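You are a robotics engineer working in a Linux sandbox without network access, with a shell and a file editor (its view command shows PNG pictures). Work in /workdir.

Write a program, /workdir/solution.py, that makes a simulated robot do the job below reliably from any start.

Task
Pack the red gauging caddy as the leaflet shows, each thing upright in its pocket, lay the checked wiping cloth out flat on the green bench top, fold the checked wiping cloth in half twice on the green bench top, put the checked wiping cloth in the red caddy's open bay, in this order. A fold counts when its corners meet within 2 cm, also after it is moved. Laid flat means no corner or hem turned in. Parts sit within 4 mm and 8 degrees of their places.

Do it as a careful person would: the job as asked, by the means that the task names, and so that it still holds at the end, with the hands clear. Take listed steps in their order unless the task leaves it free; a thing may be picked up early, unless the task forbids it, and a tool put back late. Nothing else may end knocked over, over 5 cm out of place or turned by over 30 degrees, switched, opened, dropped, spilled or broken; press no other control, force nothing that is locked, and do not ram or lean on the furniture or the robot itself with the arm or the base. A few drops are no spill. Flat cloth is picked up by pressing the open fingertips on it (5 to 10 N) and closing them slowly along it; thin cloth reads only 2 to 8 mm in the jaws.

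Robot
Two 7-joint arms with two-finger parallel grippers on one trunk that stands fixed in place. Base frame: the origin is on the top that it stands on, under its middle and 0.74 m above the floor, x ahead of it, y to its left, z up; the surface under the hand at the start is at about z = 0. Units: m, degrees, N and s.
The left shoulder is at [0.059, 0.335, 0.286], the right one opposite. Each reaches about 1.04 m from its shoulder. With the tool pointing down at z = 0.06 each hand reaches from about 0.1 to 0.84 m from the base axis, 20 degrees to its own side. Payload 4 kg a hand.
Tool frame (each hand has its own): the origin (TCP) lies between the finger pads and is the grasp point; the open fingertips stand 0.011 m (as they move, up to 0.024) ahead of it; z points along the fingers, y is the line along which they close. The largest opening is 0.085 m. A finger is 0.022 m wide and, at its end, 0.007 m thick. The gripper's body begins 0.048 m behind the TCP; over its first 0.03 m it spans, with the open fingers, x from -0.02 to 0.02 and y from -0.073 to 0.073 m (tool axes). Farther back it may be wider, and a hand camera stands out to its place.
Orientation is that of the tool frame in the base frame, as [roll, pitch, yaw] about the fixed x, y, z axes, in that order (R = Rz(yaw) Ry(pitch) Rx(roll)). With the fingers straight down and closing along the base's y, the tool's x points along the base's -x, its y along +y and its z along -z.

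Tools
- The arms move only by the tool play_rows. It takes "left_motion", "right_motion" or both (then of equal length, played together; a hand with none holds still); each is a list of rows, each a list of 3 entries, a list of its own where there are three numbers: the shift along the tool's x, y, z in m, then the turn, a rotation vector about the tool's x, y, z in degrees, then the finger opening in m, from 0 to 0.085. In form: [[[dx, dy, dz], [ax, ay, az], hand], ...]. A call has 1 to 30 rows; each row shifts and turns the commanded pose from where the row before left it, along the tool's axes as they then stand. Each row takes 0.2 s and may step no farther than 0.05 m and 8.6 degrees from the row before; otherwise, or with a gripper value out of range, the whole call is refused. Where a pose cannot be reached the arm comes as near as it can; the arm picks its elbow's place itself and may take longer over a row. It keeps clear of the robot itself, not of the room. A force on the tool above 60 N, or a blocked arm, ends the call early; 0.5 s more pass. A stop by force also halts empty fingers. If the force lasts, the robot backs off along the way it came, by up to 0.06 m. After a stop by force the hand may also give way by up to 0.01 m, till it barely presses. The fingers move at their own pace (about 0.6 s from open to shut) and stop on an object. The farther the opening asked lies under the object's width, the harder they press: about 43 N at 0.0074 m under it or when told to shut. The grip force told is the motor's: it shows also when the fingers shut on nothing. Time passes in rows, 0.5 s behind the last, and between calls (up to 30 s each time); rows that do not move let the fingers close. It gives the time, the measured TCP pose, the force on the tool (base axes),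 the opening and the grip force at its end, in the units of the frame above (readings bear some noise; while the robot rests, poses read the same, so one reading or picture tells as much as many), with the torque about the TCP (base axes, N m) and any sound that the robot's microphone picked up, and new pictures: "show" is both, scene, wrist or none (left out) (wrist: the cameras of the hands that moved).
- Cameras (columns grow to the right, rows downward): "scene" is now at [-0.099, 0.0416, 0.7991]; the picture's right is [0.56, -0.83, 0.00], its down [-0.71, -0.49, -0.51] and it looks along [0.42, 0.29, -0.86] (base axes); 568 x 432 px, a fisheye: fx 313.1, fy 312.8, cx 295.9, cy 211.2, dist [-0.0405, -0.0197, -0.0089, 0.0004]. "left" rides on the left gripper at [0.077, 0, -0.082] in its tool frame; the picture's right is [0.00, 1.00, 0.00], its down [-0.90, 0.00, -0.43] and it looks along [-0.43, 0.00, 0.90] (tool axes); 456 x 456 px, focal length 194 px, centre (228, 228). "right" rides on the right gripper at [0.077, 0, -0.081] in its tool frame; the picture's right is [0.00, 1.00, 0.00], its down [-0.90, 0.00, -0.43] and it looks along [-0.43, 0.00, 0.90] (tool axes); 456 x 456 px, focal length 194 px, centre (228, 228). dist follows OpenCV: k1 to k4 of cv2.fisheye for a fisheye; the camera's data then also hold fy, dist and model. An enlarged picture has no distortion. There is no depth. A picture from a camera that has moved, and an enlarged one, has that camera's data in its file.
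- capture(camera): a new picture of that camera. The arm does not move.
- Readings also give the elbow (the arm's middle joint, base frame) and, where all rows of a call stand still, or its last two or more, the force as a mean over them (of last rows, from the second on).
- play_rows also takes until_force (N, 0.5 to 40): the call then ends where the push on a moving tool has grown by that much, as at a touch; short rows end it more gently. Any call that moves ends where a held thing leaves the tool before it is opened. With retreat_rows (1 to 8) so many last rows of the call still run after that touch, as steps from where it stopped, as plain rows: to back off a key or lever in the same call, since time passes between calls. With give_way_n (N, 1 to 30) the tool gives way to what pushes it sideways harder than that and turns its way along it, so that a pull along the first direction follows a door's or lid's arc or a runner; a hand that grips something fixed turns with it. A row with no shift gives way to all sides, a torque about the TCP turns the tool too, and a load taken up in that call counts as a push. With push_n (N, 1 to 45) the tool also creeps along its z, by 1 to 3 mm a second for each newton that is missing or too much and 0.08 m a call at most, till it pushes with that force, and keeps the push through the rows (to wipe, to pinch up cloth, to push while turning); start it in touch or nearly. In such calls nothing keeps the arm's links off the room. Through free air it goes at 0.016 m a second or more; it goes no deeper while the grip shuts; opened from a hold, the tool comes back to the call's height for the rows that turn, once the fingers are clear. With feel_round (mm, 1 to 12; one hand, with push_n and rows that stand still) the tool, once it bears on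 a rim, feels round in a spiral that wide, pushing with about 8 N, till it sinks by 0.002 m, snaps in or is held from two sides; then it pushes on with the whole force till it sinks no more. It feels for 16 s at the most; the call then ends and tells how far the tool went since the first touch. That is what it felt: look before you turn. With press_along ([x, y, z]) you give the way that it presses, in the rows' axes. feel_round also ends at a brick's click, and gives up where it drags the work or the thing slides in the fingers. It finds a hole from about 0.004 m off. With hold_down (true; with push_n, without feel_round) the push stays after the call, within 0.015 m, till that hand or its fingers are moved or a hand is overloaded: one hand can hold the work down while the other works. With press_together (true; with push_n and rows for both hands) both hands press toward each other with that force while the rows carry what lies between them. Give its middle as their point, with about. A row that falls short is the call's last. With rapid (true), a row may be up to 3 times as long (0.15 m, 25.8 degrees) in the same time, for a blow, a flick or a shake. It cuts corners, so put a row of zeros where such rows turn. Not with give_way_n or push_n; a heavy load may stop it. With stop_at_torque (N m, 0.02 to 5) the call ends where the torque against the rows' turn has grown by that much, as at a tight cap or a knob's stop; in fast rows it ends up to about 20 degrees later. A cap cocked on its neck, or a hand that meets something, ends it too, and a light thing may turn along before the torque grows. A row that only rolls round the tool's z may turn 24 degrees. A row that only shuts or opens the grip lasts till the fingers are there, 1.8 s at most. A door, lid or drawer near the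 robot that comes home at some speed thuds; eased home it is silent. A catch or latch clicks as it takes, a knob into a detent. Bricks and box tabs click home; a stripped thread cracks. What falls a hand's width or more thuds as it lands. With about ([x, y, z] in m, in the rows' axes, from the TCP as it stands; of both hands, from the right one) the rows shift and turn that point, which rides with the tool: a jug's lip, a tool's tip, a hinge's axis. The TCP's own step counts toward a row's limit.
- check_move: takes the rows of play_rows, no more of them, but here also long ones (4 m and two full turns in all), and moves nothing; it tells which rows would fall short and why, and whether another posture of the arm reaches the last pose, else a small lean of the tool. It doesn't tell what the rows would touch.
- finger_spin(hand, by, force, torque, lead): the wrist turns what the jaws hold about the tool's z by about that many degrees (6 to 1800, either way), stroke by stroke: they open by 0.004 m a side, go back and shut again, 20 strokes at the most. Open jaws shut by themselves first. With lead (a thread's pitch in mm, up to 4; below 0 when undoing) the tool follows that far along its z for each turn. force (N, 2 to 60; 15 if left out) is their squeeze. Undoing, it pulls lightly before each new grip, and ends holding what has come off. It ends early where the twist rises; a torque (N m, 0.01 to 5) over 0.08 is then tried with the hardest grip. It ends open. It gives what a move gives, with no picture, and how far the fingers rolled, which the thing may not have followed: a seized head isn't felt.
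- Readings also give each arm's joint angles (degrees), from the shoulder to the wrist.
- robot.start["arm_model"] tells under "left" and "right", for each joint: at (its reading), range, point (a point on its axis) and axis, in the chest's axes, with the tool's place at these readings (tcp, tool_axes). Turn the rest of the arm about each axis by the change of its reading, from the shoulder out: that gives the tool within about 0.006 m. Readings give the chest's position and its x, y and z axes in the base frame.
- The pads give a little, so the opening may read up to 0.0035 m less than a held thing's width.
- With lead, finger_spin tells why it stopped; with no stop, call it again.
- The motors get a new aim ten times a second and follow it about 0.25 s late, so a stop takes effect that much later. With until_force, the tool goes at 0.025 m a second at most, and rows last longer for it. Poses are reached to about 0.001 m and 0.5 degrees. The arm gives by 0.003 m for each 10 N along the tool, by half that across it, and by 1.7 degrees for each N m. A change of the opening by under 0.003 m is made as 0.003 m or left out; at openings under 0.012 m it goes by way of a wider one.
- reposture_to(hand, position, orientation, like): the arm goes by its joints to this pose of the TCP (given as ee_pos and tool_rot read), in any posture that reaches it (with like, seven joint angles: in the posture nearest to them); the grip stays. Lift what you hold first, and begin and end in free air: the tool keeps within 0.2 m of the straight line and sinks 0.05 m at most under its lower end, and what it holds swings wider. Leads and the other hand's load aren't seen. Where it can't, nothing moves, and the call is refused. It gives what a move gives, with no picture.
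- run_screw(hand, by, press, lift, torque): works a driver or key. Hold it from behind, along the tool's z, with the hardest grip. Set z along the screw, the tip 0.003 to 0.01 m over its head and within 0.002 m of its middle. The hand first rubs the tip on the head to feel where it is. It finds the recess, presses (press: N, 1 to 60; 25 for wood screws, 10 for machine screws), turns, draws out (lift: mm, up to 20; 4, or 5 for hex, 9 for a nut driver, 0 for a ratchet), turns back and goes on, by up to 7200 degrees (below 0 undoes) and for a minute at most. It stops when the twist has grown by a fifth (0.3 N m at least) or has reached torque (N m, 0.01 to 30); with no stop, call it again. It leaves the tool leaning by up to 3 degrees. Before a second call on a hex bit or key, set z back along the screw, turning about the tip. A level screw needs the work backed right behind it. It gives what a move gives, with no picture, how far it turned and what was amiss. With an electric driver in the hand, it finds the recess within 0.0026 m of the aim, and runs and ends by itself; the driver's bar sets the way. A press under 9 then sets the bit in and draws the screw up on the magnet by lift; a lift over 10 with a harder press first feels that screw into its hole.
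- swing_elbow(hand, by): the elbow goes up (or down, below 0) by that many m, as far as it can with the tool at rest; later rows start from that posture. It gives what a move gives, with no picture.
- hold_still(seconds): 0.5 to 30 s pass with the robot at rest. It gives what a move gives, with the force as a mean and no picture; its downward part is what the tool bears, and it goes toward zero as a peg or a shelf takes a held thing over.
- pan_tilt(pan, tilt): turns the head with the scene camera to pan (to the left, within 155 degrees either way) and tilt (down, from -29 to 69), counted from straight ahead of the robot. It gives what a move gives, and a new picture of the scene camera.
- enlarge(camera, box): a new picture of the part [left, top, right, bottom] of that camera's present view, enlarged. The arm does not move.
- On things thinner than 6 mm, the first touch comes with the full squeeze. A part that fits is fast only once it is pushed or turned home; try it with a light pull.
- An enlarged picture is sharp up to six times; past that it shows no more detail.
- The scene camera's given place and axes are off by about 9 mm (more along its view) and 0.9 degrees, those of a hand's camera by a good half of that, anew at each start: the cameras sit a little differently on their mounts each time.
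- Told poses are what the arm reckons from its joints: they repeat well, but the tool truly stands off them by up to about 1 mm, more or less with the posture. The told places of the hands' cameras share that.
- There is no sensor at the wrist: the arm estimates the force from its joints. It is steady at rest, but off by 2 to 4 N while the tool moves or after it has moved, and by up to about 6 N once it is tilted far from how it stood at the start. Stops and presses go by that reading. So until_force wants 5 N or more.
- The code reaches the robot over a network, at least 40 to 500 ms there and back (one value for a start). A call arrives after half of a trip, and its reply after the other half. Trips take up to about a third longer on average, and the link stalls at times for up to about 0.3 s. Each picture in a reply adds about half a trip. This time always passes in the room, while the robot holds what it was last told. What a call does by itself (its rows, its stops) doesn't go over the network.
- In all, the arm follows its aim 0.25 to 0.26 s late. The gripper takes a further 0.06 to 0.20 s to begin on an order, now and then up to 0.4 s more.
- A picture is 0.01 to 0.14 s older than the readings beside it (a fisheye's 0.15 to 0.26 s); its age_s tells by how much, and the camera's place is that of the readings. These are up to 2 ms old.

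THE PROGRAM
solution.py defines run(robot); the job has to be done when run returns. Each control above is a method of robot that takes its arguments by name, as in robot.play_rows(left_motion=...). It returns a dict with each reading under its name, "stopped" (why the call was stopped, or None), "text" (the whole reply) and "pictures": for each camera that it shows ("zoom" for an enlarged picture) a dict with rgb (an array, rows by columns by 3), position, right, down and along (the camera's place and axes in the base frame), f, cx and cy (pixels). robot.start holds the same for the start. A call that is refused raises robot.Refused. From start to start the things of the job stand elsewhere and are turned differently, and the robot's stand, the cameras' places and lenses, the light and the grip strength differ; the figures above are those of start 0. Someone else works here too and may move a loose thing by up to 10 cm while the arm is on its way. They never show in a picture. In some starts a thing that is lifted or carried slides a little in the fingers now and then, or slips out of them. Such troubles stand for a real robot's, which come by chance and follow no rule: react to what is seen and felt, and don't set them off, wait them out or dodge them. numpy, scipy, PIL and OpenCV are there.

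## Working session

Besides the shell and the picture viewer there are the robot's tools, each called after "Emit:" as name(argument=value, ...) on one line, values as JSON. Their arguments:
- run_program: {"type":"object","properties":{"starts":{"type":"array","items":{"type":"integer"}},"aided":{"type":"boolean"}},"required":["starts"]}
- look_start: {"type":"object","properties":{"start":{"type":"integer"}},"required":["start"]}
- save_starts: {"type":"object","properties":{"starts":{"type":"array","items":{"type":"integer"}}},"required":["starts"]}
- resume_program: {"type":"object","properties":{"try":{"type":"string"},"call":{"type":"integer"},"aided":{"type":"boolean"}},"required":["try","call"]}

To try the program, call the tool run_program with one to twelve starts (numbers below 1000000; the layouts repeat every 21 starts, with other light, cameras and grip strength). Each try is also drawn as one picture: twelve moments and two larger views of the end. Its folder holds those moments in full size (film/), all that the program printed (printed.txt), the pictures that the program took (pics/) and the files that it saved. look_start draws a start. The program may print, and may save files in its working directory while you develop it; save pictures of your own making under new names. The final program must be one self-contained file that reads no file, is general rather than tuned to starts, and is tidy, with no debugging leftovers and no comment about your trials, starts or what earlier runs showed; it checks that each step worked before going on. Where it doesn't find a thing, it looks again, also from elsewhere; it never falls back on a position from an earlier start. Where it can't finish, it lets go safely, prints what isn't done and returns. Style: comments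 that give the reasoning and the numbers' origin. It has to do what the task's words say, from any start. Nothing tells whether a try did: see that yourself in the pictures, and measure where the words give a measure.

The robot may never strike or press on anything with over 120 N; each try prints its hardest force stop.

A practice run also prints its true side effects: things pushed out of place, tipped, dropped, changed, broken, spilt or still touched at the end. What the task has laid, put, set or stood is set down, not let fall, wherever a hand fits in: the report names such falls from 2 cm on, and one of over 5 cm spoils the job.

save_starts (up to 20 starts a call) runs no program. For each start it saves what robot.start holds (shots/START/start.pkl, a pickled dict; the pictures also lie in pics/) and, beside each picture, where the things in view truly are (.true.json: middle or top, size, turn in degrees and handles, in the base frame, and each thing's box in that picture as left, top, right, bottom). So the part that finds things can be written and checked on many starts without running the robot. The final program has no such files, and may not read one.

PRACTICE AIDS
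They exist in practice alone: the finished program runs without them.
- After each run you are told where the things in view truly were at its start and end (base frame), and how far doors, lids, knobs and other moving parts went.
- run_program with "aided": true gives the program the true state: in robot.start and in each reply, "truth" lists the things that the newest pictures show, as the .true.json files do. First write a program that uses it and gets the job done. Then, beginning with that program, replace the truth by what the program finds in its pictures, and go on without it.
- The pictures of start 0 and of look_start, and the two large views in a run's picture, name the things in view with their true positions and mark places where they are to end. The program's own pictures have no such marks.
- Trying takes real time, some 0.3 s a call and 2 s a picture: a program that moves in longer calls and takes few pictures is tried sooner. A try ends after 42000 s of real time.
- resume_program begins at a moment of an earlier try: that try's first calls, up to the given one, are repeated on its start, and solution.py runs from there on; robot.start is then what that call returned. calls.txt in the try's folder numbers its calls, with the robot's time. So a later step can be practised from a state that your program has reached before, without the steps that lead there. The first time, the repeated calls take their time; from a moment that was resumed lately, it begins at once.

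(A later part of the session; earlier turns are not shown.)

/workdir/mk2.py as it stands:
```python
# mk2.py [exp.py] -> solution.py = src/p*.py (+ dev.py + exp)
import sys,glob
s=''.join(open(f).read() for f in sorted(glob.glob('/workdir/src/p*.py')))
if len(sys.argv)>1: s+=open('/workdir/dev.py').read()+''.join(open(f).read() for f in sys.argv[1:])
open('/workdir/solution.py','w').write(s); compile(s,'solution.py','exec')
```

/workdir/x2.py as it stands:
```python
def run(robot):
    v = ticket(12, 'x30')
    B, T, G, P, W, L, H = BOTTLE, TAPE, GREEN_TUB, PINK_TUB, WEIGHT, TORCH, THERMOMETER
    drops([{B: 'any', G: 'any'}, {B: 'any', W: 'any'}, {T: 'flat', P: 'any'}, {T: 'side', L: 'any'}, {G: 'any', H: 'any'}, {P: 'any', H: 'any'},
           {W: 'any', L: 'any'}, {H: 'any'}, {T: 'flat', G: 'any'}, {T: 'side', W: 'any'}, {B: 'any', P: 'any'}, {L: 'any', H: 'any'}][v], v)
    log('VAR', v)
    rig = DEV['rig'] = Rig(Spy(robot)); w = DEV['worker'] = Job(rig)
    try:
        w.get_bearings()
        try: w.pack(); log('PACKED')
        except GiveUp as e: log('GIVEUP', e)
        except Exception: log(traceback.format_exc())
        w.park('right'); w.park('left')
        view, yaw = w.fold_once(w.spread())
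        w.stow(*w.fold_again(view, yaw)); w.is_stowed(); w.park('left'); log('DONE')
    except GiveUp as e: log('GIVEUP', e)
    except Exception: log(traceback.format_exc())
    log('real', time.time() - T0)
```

```bash
cd /workdir && python mk2.py devc.py x2.py && ls -d /tmp/ticket_x30* 2>/dev/null; cat src/p2.py
```

```text
# ---------------------------------------------------------------- the rigid things

def rings(*profile):
    """Points on a turned body, from pairs of radius and height."""
    return np.array([towards(a) * r + UP * z for r, z in profile for a in range(0, 360, 15)])


def block(size, rounding=0.0):
    """Points on a box that stands on the origin, with rounded edges."""
    signs = np.array(list(itertools.product((-1, 1), repeat=3)))
    core = signs * (np.array(size) / 2 - rounding) + UP * size[2] / 2
    ball = [unit(v) for v in itertools.product((-1, 0, 1), repeat=3) if any(v)]
    return np.unique((core[:, None] + rounding * np.array(ball)).reshape(-1, 3), axis=0)


@dataclass(frozen=True, eq=False)
class Kind:
    """One sort of thing; the sizes are measured from close pictures."""
    name: str
    tiers: tuple       # radius and top of the cylinders that enclose it, from the foot up
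    painted: np.ndarray  # points on the part that has the tell-tale colour
    colour: tuple      # its hue, the span allowed round it, and its least strength
    banded: bool       # whether a label or band may cut that colour in two
    grips: tuple       # heights for the fingertips and the widths there, best first
    round: bool = True
    fallen = False

    @property
    def height(self):
        return self.tiers[-1][1]

    @property
    def upright(self):
        return self

    @property
    def body(self):
        """Points all over the thing."""
        if not self.round:
            return self.painted
        return rings(*[(radius, z) for radius, top in self.tiers for z in np.linspace(0, top, 4)])[::3]

    def laid(self, points):
        return points


class Fallen:
    """A kind that lies on its side, with its top along its place's x. The place is
    under the point where the jaws take it, a little above its centre of mass."""
    fallen, round = True, False

    def __init__(self, upright, spin):
        self.upright, self.name, self.colour, self.banded = upright, upright.name, upright.colour, upright.banded
        self.turn = tilted(towards(0) * 90) @ yawed(spin)
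        _, across, level = (upright.body @ self.turn.T).max(0)
        self.foot, self.height = np.array([-0.55 * upright.height, 0, level]), 2 * level
        self.body, self.painted = self.laid(upright.body), self.laid(upright.painted)
        # The fingertips reach 0.014 under its axis, where the bench lets them.
        self.grips = ((max(0.002, level - 0.014), 2 * (upright.tiers[0][0] if upright.round else across)),)

    def laid(self, points):
        """Points of the standing thing, where they are when it lies."""
        return points @ self.turn.T + self.foot


BOTTLE = Kind("dip bottle", ((0.023, 0.076), (0.014, 0.095)),
              rings((0.01375, 0.079), (0.01375, 0.094), (0.013, 0.095)), (184, 30, 0.28), False,
              ((0.042, 0.045), (0.052, 0.045), (0.080, 0.0275)))
TAPE = Kind("dip tape", ((0.031, 0.064),), block((0.024, 0.060, 0.064), 0.004), (35, 20, 0.36), False,
            ((0.036, 0.024), (0.036, 0.060)), round=False)
GREEN_TUB = Kind("water paste tub", ((0.0195, 0.052),),
                 rings((0.018, 0), (0.019, 0.001), (0.0195, 0.051), (0.0185, 0.052)), (104, 22, 0.33), True,
                 ((0.034, 0.039),))
PINK_TUB = Kind("fuel paste tub", ((0.0165, 0.058),),
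                rings((0.015, 0), (0.016, 0.001), (0.0165, 0.057), (0.0155, 0.058)), (-70, 22, 0.24), True,
                ((0.036, 0.033),))
WEIGHT = Kind("dip weight", ((0.011, 0.088),),
              rings((0.010, 0), (0.011, 0.001), (0.011, 0.072), (0.0045, 0.088)), (42, 26, 0.25), True,
              ((0.048, 0.022), (0.060, 0.022)))
TORCH = Kind("safety torch", ((0.0135, 0.07), (0.016, 0.096)),
             rings((0.0125, 0), (0.0133, 0.001), (0.016, 0.076), (0.016, 0.096)), (2, 19, 0.27), True,
             ((0.070, 0.032),))
THERMOMETER = Kind("cased thermometer", ((0.007, 0.12), (0.009, 0.136)),
                   rings((0.009, 0.121), (0.009, 0.134), (0.0075, 0.136)), None, False,
                   ((0.108, 0.018),))
FALLEN = {kind: [Fallen(kind, spin) for spin in ((0,) if kind.round else (0, 90))]
          for kind in (BOTTLE, TAPE, GREEN_TUB, PINK_TUB, WEIGHT, TORCH, THERMOMETER)}
# On both faces of the tape is a black hub, nearer to its top than to its foot.
HUB_RADIUS, HUB_HEIGHT = 0.0165, 0.037
# The thermometer starts in a black holder that is screwed to the bench.
HOLDER_RADIUS, HOLDER_HEIGHT, HOLDER_FLOOR = 0.0225, 0.05, 0.004

# The caddy's own x runs across it and its y from the pockets to the open bay.
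CADDY_SIZE = (0.202, 0.344, 0.038)
BAY_FLOOR, POCKET_FLOOR, BLOCK_TOP = 0.004, 0.008, 0.035
BLOCK_MIDDLE = np.array([0.0, -0.097, BLOCK_TOP])
BAY_MIDDLE = np.array([0.0, 0.071, 0.0])
# The leaflet's steps in their order: what goes where, and the pocket's width.
POCKETS = [(BOTTLE, (0.068, -0.134), 0.0467), (BOTTLE, (0.006, -0.134), 0.0467),
           (TAPE, (-0.072, -0.130), 0.0248), (GREEN_TUB, (0.070, -0.060), 0.0386),
           (PINK_TUB, (0.018, -0.060), 0.0326), (WEIGHT, (-0.028, -0.054), 0.0224),
           (TORCH, (-0.070, -0.058), 0.0274), (THERMOMETER, (-0.031, -0.098), 0.0144)]
SLOT_LENGTH = 0.0607
# The leaflet is an A3 sheet on an easel; it faces its own +y and leans back.
LEAFLET_HALF, LEAFLET_SIDE = 0.21, ((0.0965, 0.0), (-0.0375, 0.265), (-0.0965, 0.0))
LEAFLET = np.array([[x, y, z] for x in (-LEAFLET_HALF, LEAFLET_HALF) for y, z in LEAFLET_SIDE])


@dataclass
class Bench:
    """The bench top: u runs along it away from the robot, v across it to the
    left, where its edge is free. Both count from the base frame's origin."""
    yaw: float
    near: float
    far: float
    wall: float
    edge: float
    sighted: tuple = ()

    def note_edge(self, edge):
        """Add a near measurement of the free edge. Glare can spoil one, so the median counts."""
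        if edge is not None:
            self.sighted += (edge,)
            self.edge = float(np.median(self.sighted))

    @property
    def u(self):
        return towards(self.yaw)

    @property
    def v(self):
        return towards(self.yaw + 90)

    def at(self, u, v, z=0.0):
        return self.u * u + self.v * v + UP * z

    def corners(self, inset=0.0):
        return np.array([self.at(u, v) for u in (self.near + inset, self.far - inset)
                         for v in (self.wall + inset, self.edge - inset)])


def find_bench(picture):
    """The rectangle round the green that lies about the robot."""
    view = TopView(picture, np.array([0.35, 0.3, 0.0]), 1.0, 0.004)
    parts = view.blobs(view.opened(view.bench(), 0.03), 0.01)
    if not parts:
        return None
    # Arms and things cut the top into pieces; green farther off is something else.
    whole = parts[0]
    for part in parts[1:]:
        if np.linalg.norm(part[:, None] - whole[None], axis=2).min() * view.cell < 0.3:
            whole = np.vstack([whole, part])
    box = view.points(cv2.boxPoints(cv2.minAreaRect(whole)))
    side = max(box[1] - box[0], box[2] - box[1], key=length)
    side = unit(side) * np.sign(side @ box.mean(0))
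    along, across = box @ side, box @ left_of(side)
    return Bench(bearing(side), along.min(), along.max(), across.min(), across.max())


def patch(xs, ys, z, count=8):
    """A grid of points on a level rectangle."""
    return np.array([[x, y, z] for x in np.linspace(*xs, count) for y in np.linspace(*ys, count)])


def find_caddy(view):
    """The caddy from its red bay and the dark block of pockets beside it."""
    red = view.coloured(-32, 20, 0.35)
    dark = view.seen & ~red & ~view.bench() & (view.light < -0.35)
    marks = [(red, patch((-0.09, 0.09), (-0.015, 0.16), 0.02)),
             (dark, patch((-0.092, 0.092), (-0.163, -0.031), BLOCK_TOP))]
    starts = [Place(view.points(bay.mean(0)) - yawed(yaw) @ BAY_MIDDLE, yaw)
              for bay in view.blobs(view.opened(red, 0.03), 0.006)[:3] for yaw in range(0, 360, 30)]
    place, score = fit_marks(view, marks, starts)
    return place if score > 0.6 else None


def find_leaflet(view, bench):
    """The leaflet from the edges of its paper against the bench top. Behind it
    is a wall of the same shade, so the rest of its outline tells nothing."""
    paper = (view.seen & view.silhouette(bench.corners(0.02)) & (view.green < 0.06)
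             & (view.light > -0.25) & (np.hypot(view.green, view.warm) < 0.16))
    paper = view.opened(view.closed(view.opened(paper, 0.008), 0.02), 0.04)
    rim = view.grown(paper, 0.012) & view.grown(view.bench() & ~paper, 0.012)
    near, far = LEAFLET[:3], LEAFLET[3:]
    edges = [np.linspace(near[0], far[0], 36)]
    for foot, top, back in (near, far):
        edges += [np.linspace(foot, (foot + top) / 2, 12), np.linspace(foot, back, 12)]
    # Any corner of the paper may be a corner of the sheet's foot.
    starts = [Place(corner - yawed(bench.yaw + turn) @ foot, bench.yaw + turn)
              for blob in view.blobs(paper, 0.02)
              for corner in view.points(cv2.approxPolyDP(blob, 0.012 / view.cell, True)[:, 0])
              for foot in (near[0], far[0]) for turn in range(-40, 41, 8)]
    place, score = fit_marks(view, [(rim, np.vstack(edges))], starts)
    return place if score > 0.3 else None


def hub_agreement(view, kind, place):
    """How much darker the tape's face is just inside its hub than just outside, 0 to 1."""
    faces = [[place.world(kind.laid(np.roll(rings((HUB_RADIUS + step, x)), 1, 1) + UP * HUB_HEIGHT))
              for step in (-0.002, 0.002)] for x in (-0.012, 0.012)]
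    within, around = min(faces, key=lambda face: length(face[0].mean(0) - view.eye))
    dark = view.warm < 0.2
    return max(0.0, view.read(dark, within).mean() - view.read(dark, around).mean())


def stem_agreement(view, kind, place):
    """For a fallen thing that is known by its cap: how much more the rest of it
    stands out from the bench, just inside its outline, than the bench beside it."""
    radius, top = kind.upright.tiers[0]
    axis = place.world(kind.laid(np.outer(np.linspace(0.05, 0.75, 12) * top, UP)))
    aside = unit(np.cross(axis[-1] - axis[0], axis[0] - view.eye))

    def oddness(offsets):
        points = axis[:, None] + np.outer(np.concatenate([offsets, -offsets]), aside)
        light, warm, green = (view.read(layer, points) for layer in (view.light, view.warm, view.green))
        return np.clip(np.maximum(-light / 0.7, np.hypot(green - BENCH_GREEN, warm - BENCH_WARM) / 0.12), 0, 1).mean()

    return oddness(radius * np.array([0.3, 0.6, 0.8, 0.95])) - oddness(radius + np.array([0.001, 0.003, 0.006]))


def sightings(view, kind, foot=0.0, hidden_below=0.0):
    """All places where something of this kind seems to be, with its foot at that
    height, each with its overlap, best first."""
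    white = (view.light > 0.08) & (np.hypot(view.green, view.warm) < 0.09) | (view.rgb.min(-1) > 248)
    white = view.opened(view.seen & white, 0.012)
    if kind.colour is None:
        mask = white
    else:
        # The caddy's red blurs into other hues at its edges.
        mask = view.coloured(*kind.colour) & ~view.grown(view.opened(view.coloured(-32, 12, 0.4), 0.002), 0.004)
        mask = view.closed(mask, 0.004) if kind.banded else view.opened(mask, 0.002)

    def joined(pairs, gap):
        return [hull(np.vstack([one, other])) for one, other in pairs
                if np.linalg.norm(one[:, None] - other[None], axis=2).min() * view.cell < gap]

    blobs = [hull(blob) for blob in view.blobs(mask, 0.00006)[:12]]
    if kind.banded:
        blobs += joined(itertools.combinations(blobs[:6], 2), 0.07)
    if kind.upright is TORCH:
        # Its lens may glare so that the thin rim round it is lost.
        blobs += joined(itertools.product(blobs, view.blobs(white, 0.0003)[:20]), 0.008)
    points = kind.painted.copy()
    points[:, 2] = np.maximum(points[:, 2], hidden_below - foot)
    middle = (points.min(0) + points.max(0)) / 2
    found = []
    for blob in blobs:
        ray = view.points((blob.min(0) + blob.max(0)) / 2) - view.eye
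        at = flat(view.eye + ray * (foot + middle[2] - view.eye[2]) / ray[2]) + UP * foot

        def starts(yaws):
            return [Place(at - yawed(yaw) @ flat(middle), yaw) for yaw in yaws]

        if kind.fallen and kind.upright in (BOTTLE, THERMOMETER):
            start = max(starts(range(0, 360, 2)), key=lambda place: stem_agreement(view, kind, place))
            place, share = fit_outline(view, blob, points, start, False, 0.0007)
            fits = [(place, share * np.clip(stem_agreement(view, kind, start) / 0.3, 0, 1))]
        else:
            yaws = (0,) if kind.round else range(0, 360 if kind.fallen else 180, 45)
            fits = [fit_outline(view, blob, points, start, not kind.round, 0.0007) for start in starts(yaws)]
        if kind.upright is TAPE:
            fits = [(place, share + 0.1 * hub_agreement(view, kind, place)) for place, share in fits]
        found.append(max(fits, key=lambda fit: fit[1]))
    return sorted(found, key=lambda fit: -fit[1])


# ---------------------------------------------------------------- the pockets as a gauge

def caddy_edges(filled, with_rim):
    """Points on the edges of the pockets from `filled` on, and on the block's
    border; their normals toward the lighter or redder side; which are border."""
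    rows = []

    def rectangle(middle, size, border, sides):
        for side in sides:
            normal = towards(side)
            reach, half = abs(normal[:2]) @ size / 2, abs(normal[1::-1]) @ size / 2 - 0.004
            for shift in np.arange(-half, half, 0.004):
                rows.append((flat(middle) + normal * reach + left_of(normal) * shift, normal, border))

    for kind, middle, width in POCKETS[filled:]:
        if kind.round:
            for angle in np.linspace(0, 360, int(width * 1200), endpoint=False):
                rows.append((flat(middle) + towards(angle) * width / 2, towards(angle), False))
        else:
            rectangle(middle, (width, SLOT_LENGTH), False, (0, 90, 180, 270))
    if with_rim:
        rectangle(BLOCK_MIDDLE, (0.194, 0.142), True, (0, 90, 180, 270))
    points, normals, border = map(np.array, zip(*rows))
    return points + UP * BLOCK_TOP, normals, border


def edge_layers(rgb):
    """What rises across a pocket's edge (lightness) and the border (redness)."""
    logs = np.log(rgb + 5)
    return logs.mean(-1), (logs[..., 0] - logs[..., 1]) / 2


def search_edges(picture, caddy, edges, span):
    """The place within `span` and 6 degrees where most edges rise as they should,
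    and the share that do."""
    points, normals, border = edges
    view = TopView(picture, caddy.world(BLOCK_MIDDLE), 0.14 + span, 0.001, BLOCK_TOP)
    slopes = []
    for layer in edge_layers(view.rgb):
        slope = np.array([ndimage.gaussian_filter(layer, 1.5, order) for order in ((0, 1), (1, 0))])
        slopes.append(slope / np.hypot(np.hypot(*slope), 0.03) * view.seen)
    reach, best = int(span / view.cell), (caddy, -np.inf)
    for turn in np.arange(-6, 6.1, 1.5):
        place = caddy.moved([0, 0, turn])
        corners = np.round(view.cells(place.world(points))).astype(int) - reach
        total = sum(np.tensordot(normal[:2], slopes[int(b)][:, y:y + 2 * reach + 1, x:x + 2 * reach + 1], 1)
                    for (x, y), normal, b in zip(corners, normals @ yawed(place.yaw).T, border))
        y, x = np.unravel_index(total.argmax(), total.shape)
        if total.max() > best[1]:
            best = (place.moved(np.array([x - reach, y - reach]) * view.cell), total.max())
    return best[0], best[1] / len(points)


def snap_edges(picture, caddy, edges, reach):
    """The pixels where the edges truly lie, and which of them were found."""
    points, normals, border = edges
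    steps = np.arange(-reach - 0.001, reach + 0.001, 0.0002)
    pixels = picture.pixel(caddy.world(points[:, None] + normals[:, None] * steps[:, None]))
    light, red = (ndimage.map_coordinates(layer, [pixels[..., 1], pixels[..., 0]], order=1, cval=np.nan)
                  for layer in edge_layers(picture.rgb))
    rise = ndimage.gaussian_filter1d(np.where(border[:, None], red, light), 2, order=1)[:, 5:-5]
    peak = np.nan_to_num(rise).argmax(1)
    found = (np.nan_to_num(rise).max(1) > 0.01) & (peak > 0) & (peak < rise.shape[1] - 1)
    # From the bay's side the block's flank shows, as dark as its top.
    found &= ~(border & (normals[:, 1] > 0.5) & (caddy.local(picture.eye)[1] > points[:, 1]))
    return pixels[np.arange(len(peak)), peak + 5][found], found


def edge_errors(picture, caddy, edges, snapped):
    """How far each found edge lies beside the model's, in units of its scatter."""
    pixels, found = snapped
    off = caddy.local(picture.on_level(pixels, BLOCK_TOP)) - edges[0][found]
    return (off * edges[1][found]).sum(1) / (0.0018 * (picture.eye[2] - BLOCK_TOP))


def softened(errors):
    """Errors whose squares grow only slowly for a wrong edge."""
    return np.sign(errors) * np.sqrt(np.log1p(errors ** 2))


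def locate_caddy(picture, guess, filled, span):
    """The caddy's place in one picture, and the share of its edges that agree."""
    edges = caddy_edges(filled, True)
    caddy, _ = search_edges(picture, guess, edges, span)
    for reach in (0.003, 0.0015):
        snapped = snap_edges(picture, caddy, edges, reach)
        if snapped[1].sum() < 20:
            return guess, 0.0
        fit = least_squares(lambda x: softened(edge_errors(picture, caddy.moved(x), edges, snapped)),
                            np.zeros(3), x_scale=[1, 1, 500])
        caddy = caddy.moved(fit.x)
    return caddy, (abs(fit.fun) < 1.3).sum() / len(edges[0])


def calibrate(pictures, guess, mount_scatter, caddy_known=False):
    """A camera's mount error, the caddy's place and the share of edges that agree,
    from pictures of the empty pockets. Seen with the hand turned different ways,
    the mount's error turns along while the caddy stays."""
    edges, rimmed = caddy_edges(0, False), caddy_edges(0, True)

    def search(picture, depth):
        picture.correct(np.concatenate([picture.carrier.T @ picture.data["along"] * depth, np.zeros(3)]))
        return search_edges(picture, guess, rimmed, 0.05)

    # An error along the view changes the scale, which a plain search cannot bridge.
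    depth = max(np.arange(-0.018, 0.019, 0.006), key=lambda d: search(pictures[0], d)[1])
    places = [search(picture, depth)[0] for picture in pictures]
    # The unknowns count in units of their scatter. Each picture has a small error
    # of its own, since the tool stands up to 1 mm off its told pose.
    scatter = np.concatenate([[1e-5, 1e-5, 1e-3] if caddy_known else [0.05, 0.05, 10], mount_scatter]
                             + [[0.0006] * 3 + [0.0015] * 3] * len(pictures))

    def errors(scaled, snaps, soften):
        unknown = scaled * scatter
        parts = [scaled]
        for picture, snapped, own in zip(pictures, snaps, unknown[9:].reshape(-1, 6)):
            picture.correct(unknown[3:9] + own)
            parts.append(soften(edge_errors(picture, guess.moved(unknown[:3]), edges, snapped)) / 2)
        return np.concatenate(parts)

    scaled = np.zeros(len(scatter))
    for reach, soften in ((0.003, np.asarray), (0.003, softened), (0.0015, softened)):
        snaps = [snap_edges(picture, place, edges, reach) for picture, place in zip(pictures, places)]
        scaled = least_squares(errors, scaled, args=(snaps, soften), max_nfev=15).x
        agreeing = (abs(errors(scaled, snaps, np.asarray)[len(scaled):]) < 1).sum()
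        places = [guess.moved((scaled * scatter)[:3])] * len(pictures)
    return (scaled * scatter)[3:9], places[0], agreeing / len(edges[0]) / len(pictures)
```

Emit:
run_program(starts=[88,89,90,93,94,96,97,98,99,100,101,102], aided=true)

```text
start 88: the program ran to its end; ended at 665 s after 391 calls; force stops 0; side effects: none; picture: runs/030_start88/film.png
truly, at the start (base frame, m): dip bottle middle [0.115, 0.092, 0.048], turned 76.0 degrees; dip bottle middle [0.188, 0.162, 0.048], turned 27.0 degrees; dip tape middle [-0.004, 0.152, 0.032], turned -93.0 degrees; water paste tub middle [0.192, -0.087, 0.026], turned 45.0 degrees; fuel paste tub middle [0.182, 0.045, 0.029], turned -81.0 degrees; dip weight middle [0.28, 0.075, 0.044], turned 96.0 degrees; safety torch middle [0.114, 0.245, 0.048], turned 115.0 degrees; cased thermometer middle [0.117, -0.018, 0.072], turned -135.0 degrees; checked wiping cloth middle [0.536, 0.587, 0.004], its own corners [[0.488, 0.621, 0.002], [0.333, 0.5, 0.014], [0.628, 0.589, 0.002], [0.737, 0.661, 0.001]], 70% lying open; green bench top top [0.403, 0.304, 0.0], turned -135.0 degrees; red caddy's open bay top [0.218, 0.425, 0.004], turned -135.0 degrees; leaflet middle [0.548, 0.133, 0.133], turned -139.0 degrees; gauging caddy middle [0.269, 0.375, 0.019], turned -135.0 degrees
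truly, at the end (base frame, m): dip bottle middle [0.412, 0.328, 0.056], turned 156.0 degrees; dip bottle middle [0.367, 0.284, 0.056], turned 102.0 degrees; dip tape middle [0.31, 0.233, 0.04], turned -135.0 degrees; water paste tub middle [0.361, 0.383, 0.034], turned 126.0 degrees; fuel paste tub middle [0.324, 0.346, 0.037], turned 53.0 degrees; dip weight middle [0.287, 0.317, 0.052], turned 172.0 degrees; safety torch middle [0.26, 0.284, 0.056], turned -169.0 degrees; cased thermometer middle [0.316, 0.283, 0.076], turned -3.0 degrees; checked wiping cloth middle [0.22, 0.425, 0.009], its own corners [[0.325, 0.429, 0.005], [0.32, 0.427, 0.011], [0.331, 0.425, 0.007], [0.329, 0.433, 0.007]], 27% lying open; green bench top top [0.403, 0.304, 0.0], turned -135.0 degrees; red caddy's open bay top [0.218, 0.425, 0.004], turned -135.0 degrees

start 89: the program ran to its end; ended at 971 s after 497 calls; force stops 0; side effects: none; picture: runs/030_start89/film.png
truly, at the start (base frame, m): dip bottle middle [0.047, 0.226, 0.048], turned 64.0 degrees; dip bottle middle [0.147, 0.234, 0.048], turned -48.0 degrees; dip tape middle [0.094, 0.08, 0.032], turned 100.0 degrees; water paste tub middle [0.1, 0.177, 0.026], turned -28.0 degrees; fuel paste tub middle [0.273, 0.131, 0.029], turned 75.0 degrees; dip weight middle [0.194, 0.18, 0.044], turned -113.0 degrees; safety torch middle [0.227, 0.012, 0.048], turned -49.0 degrees; cased thermometer middle [0.117, -0.018, 0.072], turned -135.0 degrees; checked wiping cloth middle [0.508, 0.621, 0.004], its own corners [[0.455, 0.644, 0.002], [0.327, 0.494, 0.014], [0.597, 0.643, 0.002], [0.69, 0.735, 0.001]], 69% lying open; green bench top top [0.403, 0.304, 0.0], turned -135.0 degrees; red caddy's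 open bay top [0.218, 0.425, 0.004], turned -135.0 degrees; leaflet middle [0.582, 0.188, 0.133], turned -135.0 degrees; gauging caddy middle [0.269, 0.375, 0.019], turned -135.0 degrees
truly, at the end (base frame, m): dip bottle middle [0.368, 0.285, 0.056], turned 34.0 degrees; dip bottle middle [0.411, 0.328, 0.056], turned -3.0 degrees; dip tape middle [0.31, 0.232, 0.04], turned -135.0 degrees; water paste tub middle [0.361, 0.381, 0.034], turned 120.0 degrees; fuel paste tub middle [0.324, 0.344, 0.037], turned 178.0 degrees; dip weight middle [0.287, 0.316, 0.052], turned -53.0 degrees; safety torch middle [0.26, 0.284, 0.056], turned 131.0 degrees; cased thermometer middle [0.316, 0.283, 0.076], turned -150.0 degrees; checked wiping cloth middle [0.211, 0.445, 0.017], its own corners [[0.326, 0.431, 0.005], [0.188, 0.567, 0.024], [0.332, 0.434, 0.007], [0.334, 0.431, 0.007]], 27% lying open; green bench top top [0.403, 0.304, 0.0], turned -135.0 degrees; red caddy's open bay top [0.219, 0.425, 0.004], turned -135.0 degrees

start 90: the program ran to its end; ended at 923 s after 528 calls; force stops 0; side effects: none; picture: runs/030_start90/film.png
truly, at the start (base frame, m): dip bottle middle [0.204, 0.124, 0.048], turned 69.0 degrees; dip bottle middle [0.159, 0.046, 0.048], turned 145.0 degrees; dip tape middle [0.285, 0.028, 0.032], turned -54.0 degrees; water paste tub middle [0.351, -0.095, 0.026], turned 108.0 degrees; fuel paste tub middle [0.225, 0.205, 0.029], turned 98.0 degrees; dip weight middle [0.274, 0.163, 0.044], turned 10.0 degrees; safety torch middle [0.1, 0.141, 0.048], turned 146.0 degrees; cased thermometer middle [0.117, -0.018, 0.072], turned -135.0 degrees; checked wiping cloth middle [0.489, 0.629, 0.004], its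 own corners [[0.451, 0.673, 0.002], [0.271, 0.594, 0.014], [0.578, 0.61, 0.002], [0.702, 0.651, 0.001]], 69% lying open; green bench top top [0.403, 0.304, 0.0], turned -135.0 degrees; red caddy's open bay top [0.218, 0.425, 0.004], turned -135.0 degrees; leaflet middle [0.533, 0.155, 0.133], turned -134.0 degrees; gauging caddy middle [0.269, 0.375, 0.019], turned -135.0 degrees
truly, at the end (base frame, m): dip bottle middle [0.408, 0.328, 0.056], turned 136.0 degrees; dip bottle middle [0.366, 0.283, 0.056], turned 47.0 degrees; dip tape middle [0.31, 0.228, 0.04], turned -133.0 degrees; water paste tub middle [0.356, 0.379, 0.034], turned -105.0 degrees; fuel paste tub middle [0.321, 0.342, 0.037], turned -156.0 degrees; dip weight middle [0.285, 0.313, 0.052], turned 56.0 degrees; safety torch middle [0.258, 0.279, 0.056], turned -107.0 degrees; cased thermometer middle [0.315, 0.28, 0.076], turned 170.0 degrees; checked wiping cloth middle [0.462, 0.64, 0.002], its own corners [[0.389, 0.839, -0.013], [0.28, 0.616, 0.003], [0.563, 0.479, 0.006], [0.65, 0.731, 0.001]], 86% lying open; red caddy's open bay top [0.212, 0.418, 0.004], turned -133.0 degrees; gauging caddy middle [0.264, 0.37, 0.019], turned -133.0 degrees

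start 93: the program ran to its end; ended at 648 s after 379 calls; force stops 0; side effects: none; picture: runs/030_start93/film.png
truly, at the start (base frame, m): dip bottle middle [0.007, 0.202, 0.048], turned -155.0 degrees; dip bottle middle [0.208, -0.056, 0.048], turned -107.0 degrees; dip tape middle [0.125, 0.231, 0.032], turned -72.0 degrees; water paste tub middle [0.319, 0.081, 0.026], turned 177.0 degrees; fuel paste tub middle [0.17, 0.057, 0.029], turned 134.0 degrees; dip weight middle [0.199, 0.149, 0.044], turned -12.0 degrees; safety torch middle [0.236, 0.208, 0.048], turned -141.0 degrees; cased thermometer middle [0.117, -0.018, 0.072], turned -135.0 degrees; checked wiping cloth middle [0.549, 0.588, 0.004], its own corners [[0.504, 0.626, 0.002], [0.34, 0.516, 0.014], [0.641, 0.584, 0.002], [0.755, 0.648, 0.001]], 69% lying open; green bench top top [0.403, 0.304, 0.0], turned -135.0 degrees; red caddy's open bay top [0.218, 0.425, 0.004], turned -135.0 degrees; gauging caddy middle [0.269, 0.375, 0.019], turned -135.0 degrees; leaflet middle [0.598, 0.18, 0.133], turned -131.0 degrees
truly, at the end (base frame, m): dip bottle middle [0.368, 0.284, 0.056], turned -95.0 degrees; dip bottle middle [0.412, 0.328, 0.056], turned -32.0 degrees; dip tape middle [0.31, 0.233, 0.04], turned -135.0 degrees; water paste tub middle [0.361, 0.382, 0.034], turned -138.0 degrees; fuel paste tub middle [0.325, 0.345, 0.037], turned -91.0 degrees; dip weight middle [0.288, 0.316, 0.052], turned 63.0 degrees; safety torch middle [0.261, 0.284, 0.056], turned 86.0 degrees; cased thermometer middle [0.315, 0.284, 0.076], turned -79.0 degrees; checked wiping cloth middle [0.419, 0.627, 0.003], its own corners [[0.36, 0.793, -0.003], [0.577, 0.566, 0.001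], [0.584, 0.568, 0.01], [0.37, 0.788, 0.003]], 53% lying open; red caddy's open bay top [0.218, 0.425, 0.004], turned -135.0 degrees; gauging caddy middle [0.269, 0.375, 0.019], turned -135.0 degrees

start 94: the program ran to its end; ended at 284 s after 168 calls; force stops 0; side effects: none; picture: runs/030_start94/film.png
truly, at the start (base frame, m): dip bottle middle [0.269, 0.095, 0.048], turned -19.0 degrees; dip bottle middle [0.373, 0.004, 0.048], turned 37.0 degrees; dip tape middle [0.277, -0.058, 0.032], turned -68.0 degrees; water paste tub middle [0.203, -0.002, 0.026], turned -106.0 degrees; fuel paste tub middle [-0.005, 0.275, 0.029], turned -99.0 degrees; dip weight middle [0.139, 0.119, 0.044], turned -71.0 degrees; safety torch middle [0.228, 0.157, 0.048], turned -1.0 degrees; cased thermometer middle [0.117, -0.018, 0.072], turned -135.0 degrees; checked wiping cloth middle [0.543, 0.649, 0.004], its own corners [[0.5, 0.689, 0.002], [0.33, 0.588, 0.014], [0.634, 0.639, 0.002], [0.752, 0.697, 0.001]], 69% lying open; green bench top top [0.403, 0.304, 0.0], turned -135.0 degrees; red caddy's open bay top [0.218, 0.425, 0.004], turned -135.0 degrees; leaflet middle [0.549, 0.217, 0.133], turned -139.0 degrees; gauging caddy middle [0.269, 0.375, 0.019], turned -135.0 degrees
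truly, at the end (base frame, m): dip bottle middle [0.412, 0.327, 0.056], turned 26.0 degrees; dip bottle middle [0.368, 0.284, 0.056], turned 67.0 degrees; dip tape middle [0.31, 0.231, 0.04], turned 45.0 degrees; water paste tub middle [0.36, 0.382, 0.034], turned -32.0 degrees; fuel paste tub middle [-0.025, 0.327, 0.016], turned 46.0 degrees; dip weight middle [0.139, 0.119, 0.044], turned -71.0 degrees; safety torch middle [0.228, 0.157, 0.048], turned -1.0 degrees; cased thermometer middle [0.117, -0.018, 0.072], turned -135.0 degrees; checked wiping cloth middle [0.543, 0.649, 0.004], its own corners [[0.5, 0.689, 0.002], [0.33, 0.588, 0.014], [0.634, 0.639, 0.002], [0.752, 0.697, 0.001]], 69% lying open; red caddy's open bay top [0.218, 0.425, 0.004], turned -135.0 degrees

start 96: the program ran to its end; ended at 452 s after 214 calls; force stops 0; side effects: none; picture: runs/030_start96/film.png
truly, at the start (base frame, m): dip bottle middle [0.404, -0.063, 0.048], turned 123.0 degrees; dip bottle middle [0.175, 0.047, 0.048], turned -69.0 degrees; dip tape middle [0.319, 0.089, 0.032], turned -109.0 degrees; water paste tub middle [0.264, -0.077, 0.026], turned 173.0 degrees; fuel paste tub middle [0.094, 0.24, 0.029], turned -76.0 degrees; dip weight middle [0.136, 0.152, 0.044], turned -63.0 degrees; safety torch middle [0.227, 0.179, 0.048], turned 124.0 degrees; cased thermometer middle [0.117, -0.018, 0.072], turned -135.0 degrees; checked wiping cloth middle [0.521, 0.656, 0.004], its own corners [[0.482, 0.7, 0.002], [0.303, 0.618, 0.014], [0.61, 0.639, 0.002], [0.733, 0.682, 0.001]], 69% lying open; green bench top top [0.403, 0.304, 0.0], turned -135.0 degrees; red caddy's open bay top [0.218, 0.425, 0.004], turned -135.0 degrees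; leaflet middle [0.553, 0.225, 0.133], turned -133.0 degrees; gauging caddy middle [0.269, 0.375, 0.019], turned -135.0 degrees
truly, at the end (base frame, m): dip bottle middle [0.412, 0.327, 0.056], turned 169.0 degrees; dip bottle middle [0.15, -0.184, 0.048], turned 102.0 degrees; dip tape middle [0.319, 0.089, 0.032], turned -109.0 degrees; water paste tub middle [0.264, -0.077, 0.026], turned 173.0 degrees; fuel paste tub middle [0.094, 0.24, 0.029], turned -76.0 degrees; dip weight middle [0.136, 0.152, 0.044], turned -63.0 degrees; safety torch middle [0.227, 0.179, 0.048], turned 124.0 degrees; cased thermometer middle [0.117, -0.018, 0.072], turned -135.0 degrees; checked wiping cloth middle [0.221, 0.427, 0.009], its own corners [[0.328, 0.425, 0.005], [0.318, 0.425, 0.011], [0.329, 0.426, 0.008], [0.333, 0.429, 0.007]], 26% lying open; green bench top top [0.403, 0.304, 0.0], turned -135.0 degrees; red caddy's open bay top [0.218, 0.425, 0.004], turned -135.0 degrees

start 97: the program ran to its end; ended at 956 s after 521 calls; force stops 0; side effects: none; picture: runs/030_start97/film.png
truly, at the start (base frame, m): dip bottle middle [0.343, -0.045, 0.048], turned 13.0 degrees; dip bottle middle [0.17, 0.125, 0.048], turned 94.0 degrees; dip tape middle [0.158, 0.255, 0.032], turned 46.0 degrees; water paste tub middle [0.269, 0.145, 0.026], turned -164.0 degrees; fuel paste tub middle [0.109, 0.199, 0.029], turned -40.0 degrees; dip weight middle [0.272, 0.014, 0.044], turned -14.0 degrees; safety torch middle [0.233, 0.207, 0.048], turned -128.0 degrees; cased thermometer middle [0.117, -0.018, 0.072], turned -135.0 degrees; checked wiping cloth middle [0.525, 0.609, 0.004], its own corners [[0.493, 0.657, 0.002], [0.304, 0.601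, 0.014], [0.611, 0.578, 0.002], [0.739, 0.605, 0.001]], 69% lying open; green bench top top [0.403, 0.304, 0.0], turned -135.0 degrees; red caddy's open bay top [0.218, 0.425, 0.004], turned -135.0 degrees; leaflet middle [0.563, 0.187, 0.133], turned -125.0 degrees; gauging caddy middle [0.269, 0.375, 0.019], turned -135.0 degrees
truly, at the end (base frame, m): dip bottle middle [0.412, 0.329, 0.056], turned 57.0 degrees; dip bottle middle [0.368, 0.285, 0.056], turned -176.0 degrees; dip tape middle [0.31, 0.233, 0.04], turned 46.0 degrees; water paste tub middle [0.361, 0.383, 0.034], turned -119.0 degrees; fuel paste tub middle [0.323, 0.346, 0.037], turned 93.0 degrees; dip weight middle [0.288, 0.317, 0.052], turned 34.0 degrees; safety torch middle [0.261, 0.285, 0.056], turned -68.0 degrees; cased thermometer middle [0.316, 0.284, 0.076], turned 154.0 degrees; checked wiping cloth middle [0.219, 0.426, 0.01], its own corners [[0.323, 0.426, 0.005], [0.316, 0.43, 0.01], [0.328, 0.428, 0.008], [0.33, 0.43, 0.007]], 26% lying open; green bench top top [0.403, 0.304, 0.0], turned -135.0 degrees; red caddy's open bay top [0.218, 0.425, 0.004], turned -135.0 degrees

start 98: the program ran to its end; ended at 673 s after 413 calls; force stops 0; side effects: none; picture: runs/030_start98/film.png
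truly, at the start (base frame, m): dip bottle middle [0.239, 0.181, 0.048], turned -25.0 degrees; dip bottle middle [0.107, 0.249, 0.048], turned -29.0 degrees; dip tape middle [0.019, 0.093, 0.032], turned -107.0 degrees; water paste tub middle [0.205, 0.087, 0.026], turned -116.0 degrees; fuel paste tub middle [0.031, 0.182, 0.029], turned -144.0 degrees; dip weight middle [0.282, 0.131, 0.044], turned -162.0 degrees; safety torch middle [0.266, -0.054, 0.048], turned 46.0 degrees; cased thermometer middle [0.117, -0.018, 0.072], turned -135.0 degrees; checked wiping cloth middle [0.525, 0.646, 0.004], its own corners [[0.478, 0.68, 0.002], [0.321, 0.561, 0.014], [0.617, 0.647, 0.002], [0.727, 0.718, 0.001]], 69% lying open; green bench top top [0.403, 0.304, 0.0], turned -135.0 degrees; red caddy's open bay top [0.218, 0.425, 0.004], turned -135.0 degrees; gauging caddy middle [0.269, 0.375, 0.019], turned -135.0 degrees; leaflet middle [0.593, 0.222, 0.133], turned -128.0 degrees
truly, at the end (base frame, m): dip bottle middle [0.411, 0.328, 0.056], turned 20.0 degrees; dip bottle middle [0.368, 0.284, 0.056], turned -45.0 degrees; dip tape middle [0.31, 0.232, 0.04], turned -135.0 degrees; water paste tub middle [0.36, 0.382, 0.034], turned -55.0 degrees; fuel paste tub middle [0.323, 0.344, 0.037], turned -8.0 degrees; dip weight middle [0.287, 0.316, 0.052], turned 114.0 degrees; safety torch middle [0.26, 0.284, 0.056], turned 165.0 degrees; cased thermometer middle [0.316, 0.283, 0.076], turned -60.0 degrees; checked wiping cloth middle [0.221, 0.424, 0.009], its own corners [[0.326, 0.426, 0.005], [0.32, 0.43, 0.011], [0.331, 0.427, 0.008], [0.332, 0.429, 0.007]], 26% lying open; green bench top top [0.403, 0.304, 0.0], turned -135.0 degrees; red caddy's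 open bay top [0.218, 0.425, 0.004], turned -135.0 degrees

start 99: the program ran to its end; ended at 527 s after 252 calls; force stops 0; side effects: tg bottle1 broken; picture: runs/030_start99/film.png
truly, at the start (base frame, m): dip bottle middle [0.144, 0.283, 0.048], turned -111.0 degrees; dip bottle middle [0.151, -0.139, 0.048], turned 76.0 degrees; dip tape middle [0.057, 0.176, 0.032], turned -18.0 degrees; water paste tub middle [0.194, 0.19, 0.026], turned 51.0 degrees; fuel paste tub middle [0.253, -0.045, 0.029], turned 27.0 degrees; dip weight middle [0.279, 0.136, 0.044], turned 41.0 degrees; safety torch middle [0.202, 0.045, 0.048], turned 47.0 degrees; cased thermometer middle [0.117, -0.018, 0.072], turned -135.0 degrees; checked wiping cloth middle [0.554, 0.628, 0.004], its own corners [[0.506, 0.661, 0.002], [0.352, 0.539, 0.014], [0.646, 0.631, 0.002], [0.755, 0.705, 0.001]], 70% lying open; green bench top top [0.403, 0.304, 0.0], turned -135.0 degrees; red caddy's open bay top [0.218, 0.425, 0.004], turned -135.0 degrees; leaflet middle [0.514, 0.1, 0.133], turned -138.0 degrees; gauging caddy middle [0.269, 0.375, 0.019], turned -135.0 degrees
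truly, at the end (base frame, m): dip bottle middle [0.411, 0.328, 0.056], turned -81.0 degrees; dip tape middle [0.057, 0.176, 0.032], turned -18.0 degrees; water paste tub middle [0.194, 0.19, 0.026], turned 51.0 degrees; fuel paste tub middle [0.253, -0.045, 0.029], turned 27.0 degrees; dip weight middle [0.279, 0.136, 0.044], turned 41.0 degrees; safety torch middle [0.202, 0.045, 0.048], turned 47.0 degrees; cased thermometer middle [0.117, -0.018, 0.072], turned -135.0 degrees; checked wiping cloth middle [0.22, 0.424, 0.008], its own corners [[0.327, 0.425, 0.005], [0.321, 0.431, 0.011], [0.328, 0.43, 0.007], [0.329, 0.433, 0.005]], 27% lying open; green bench top top [0.403, 0.304, 0.0], turned -135.0 degrees; red caddy's open bay top [0.218, 0.425, 0.004], turned -135.0 degrees

start 100: the program ran to its end; ended at 921 s after 467 calls; force stops 0; side effects: none; picture: runs/030_start100/film.png
truly, at the start (base frame, m): dip bottle middle [0.032, 0.205, 0.048], turned -151.0 degrees; dip bottle middle [0.232, -0.05, 0.048], turned 80.0 degrees; dip tape middle [0.14, 0.284, 0.032], turned 1.0 degrees; water paste tub middle [0.085, 0.143, 0.026], turned -55.0 degrees; fuel paste tub middle [0.266, 0.14, 0.029], turned -77.0 degrees; dip weight middle [0.294, 0.071, 0.044], turned -30.0 degrees; safety torch middle [0.217, -0.158, 0.048], turned -101.0 degrees; cased thermometer middle [0.117, -0.018, 0.072], turned -135.0 degrees; checked wiping cloth middle [0.501, 0.638, 0.004], its own corners [[0.462, 0.682, 0.002], [0.283, 0.6, 0.014], [0.59, 0.621, 0.002], [0.714, 0.664, 0.001]], 69% lying open; green bench top top [0.403, 0.304, 0.0], turned -135.0 degrees; red caddy's open bay top [0.218, 0.425, 0.004], turned -135.0 degrees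; gauging caddy middle [0.269, 0.375, 0.019], turned -135.0 degrees; leaflet middle [0.572, 0.194, 0.133], turned -123.0 degrees
truly, at the end (base frame, m): dip bottle middle [0.368, 0.285, 0.056], turned -106.0 degrees; dip bottle middle [0.412, 0.329, 0.056], turned 139.0 degrees; dip tape middle [0.31, 0.232, 0.04], turned 45.0 degrees; water paste tub middle [0.36, 0.383, 0.034], turned 81.0 degrees; fuel paste tub middle [0.324, 0.346, 0.037], turned 28.0 degrees; dip weight middle [0.287, 0.317, 0.052], turned -146.0 degrees; safety torch middle [0.26, 0.285, 0.056], turned -71.0 degrees; cased thermometer middle [0.316, 0.283, 0.076], turned -150.0 degrees; checked wiping cloth middle [0.412, 0.624, 0.002], its own corners [[0.349, 0.786, -0.004], [0.57, 0.566, 0.001], [0.578, 0.567, 0.011], [0.357, 0.79, 0.003]], 53% lying open; red caddy's open bay top [0.218, 0.425, 0.004], turned -135.0 degrees; gauging caddy middle [0.269, 0.375, 0.019], turned -135.0 degrees

start 101: the program ran to its end; ended at 1130 s after 553 calls; force stops 0; side effects: none; picture: runs/030_start101/film.png
truly, at the start (base frame, m): dip bottle middle [0.254, 0.161, 0.048], turned -105.0 degrees; dip bottle middle [0.131, 0.076, 0.048], turned 149.0 degrees; dip tape middle [0.229, -0.015, 0.032], turned 49.0 degrees; water paste tub middle [0.11, 0.185, 0.026], turned -101.0 degrees; fuel paste tub middle [0.192, 0.121, 0.029], turned -144.0 degrees; dip weight middle [0.142, 0.275, 0.044], turned -171.0 degrees; safety torch middle [0.13, -0.147, 0.048], turned -151.0 degrees; cased thermometer middle [0.117, -0.018, 0.072], turned -135.0 degrees; checked wiping cloth middle [0.515, 0.634, 0.004], its own corners [[0.467, 0.667, 0.002], [0.315, 0.542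, 0.014], [0.606, 0.639, 0.002], [0.714, 0.715, 0.001]], 70% lying open; green bench top top [0.403, 0.304, 0.0], turned -135.0 degrees; red caddy's open bay top [0.218, 0.425, 0.004], turned -135.0 degrees; leaflet middle [0.524, 0.15, 0.133], turned -139.0 degrees; gauging caddy middle [0.269, 0.375, 0.019], turned -135.0 degrees
truly, at the end (base frame, m): dip bottle middle [0.412, 0.329, 0.056], turned -61.0 degrees; dip bottle middle [0.367, 0.285, 0.056], turned -151.0 degrees; dip tape middle [0.309, 0.232, 0.04], turned 45.0 degrees; water paste tub middle [0.361, 0.383, 0.034], turned 34.0 degrees; fuel paste tub middle [0.325, 0.345, 0.037], turned 12.0 degrees; dip weight middle [0.287, 0.317, 0.052], turned 78.0 degrees; safety torch middle [0.26, 0.285, 0.056], turned -16.0 degrees; cased thermometer middle [0.316, 0.283, 0.076], turned -148.0 degrees; checked wiping cloth middle [0.218, 0.423, 0.01], its own corners [[0.319, 0.427, 0.005], [0.317, 0.425, 0.012], [0.33, 0.428, 0.008], [0.328, 0.425, 0.007]], 27% lying open; green bench top top [0.403, 0.304, 0.0], turned -135.0 degrees; red caddy's open bay top [0.218, 0.425, 0.004], turned -135.0 degrees

start 102: the program ran to its end; ended at 666 s after 333 calls; force stops 0; side effects: none; picture: runs/030_start102/film.png
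truly, at the start (base frame, m): dip bottle middle [0.041, 0.16, 0.048], turned 38.0 degrees; dip bottle middle [0.192, -0.09, 0.048], turned 118.0 degrees; dip tape middle [0.125, 0.218, 0.032], turned 89.0 degrees; water paste tub middle [0.137, 0.08, 0.026], turned 14.0 degrees; fuel paste tub middle [0.235, 0.012, 0.029], turned -79.0 degrees; dip weight middle [0.058, 0.053, 0.044], turned 1.0 degrees; safety torch middle [0.219, 0.145, 0.048], turned 135.0 degrees; cased thermometer middle [0.117, -0.018, 0.072], turned -135.0 degrees; checked wiping cloth middle [0.558, 0.614, 0.004], its own corners [[0.515, 0.654, 0.002], [0.345, 0.554, 0.014], [0.649, 0.605, 0.002], [0.767, 0.661, 0.001]], 70% lying open; green bench top top [0.403, 0.304, 0.0], turned -135.0 degrees; red caddy's open bay top [0.218, 0.425, 0.004], turned -135.0 degrees; leaflet middle [0.472, 0.167, 0.133], turned -133.0 degrees; gauging caddy middle [0.269, 0.375, 0.019], turned -135.0 degrees
truly, at the end (base frame, m): dip bottle middle [0.368, 0.284, 0.056], turned 129.0 degrees; dip bottle middle [0.411, 0.328, 0.056], turned -167.0 degrees; dip tape middle [0.311, 0.232, 0.04], turned 45.0 degrees; water paste tub middle [0.361, 0.382, 0.034], turned 100.0 degrees; fuel paste tub middle [0.323, 0.345, 0.037], turned 27.0 degrees; dip weight middle [0.287, 0.317, 0.052], turned 90.0 degrees; safety torch middle [0.261, 0.284, 0.056], turned 135.0 degrees; cased thermometer middle [0.316, 0.283, 0.076], turned -150.0 degrees; checked wiping cloth middle [0.221, 0.424, 0.009], its own corners [[0.327, 0.426, 0.005], [0.319, 0.431, 0.012], [0.331, 0.425, 0.007], [0.331, 0.428, 0.007]], 26% lying open; green bench top top [0.403, 0.304, 0.0], turned -135.0 degrees; red caddy's open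 bay top [0.219, 0.425, 0.004], turned -135.0 degrees
```

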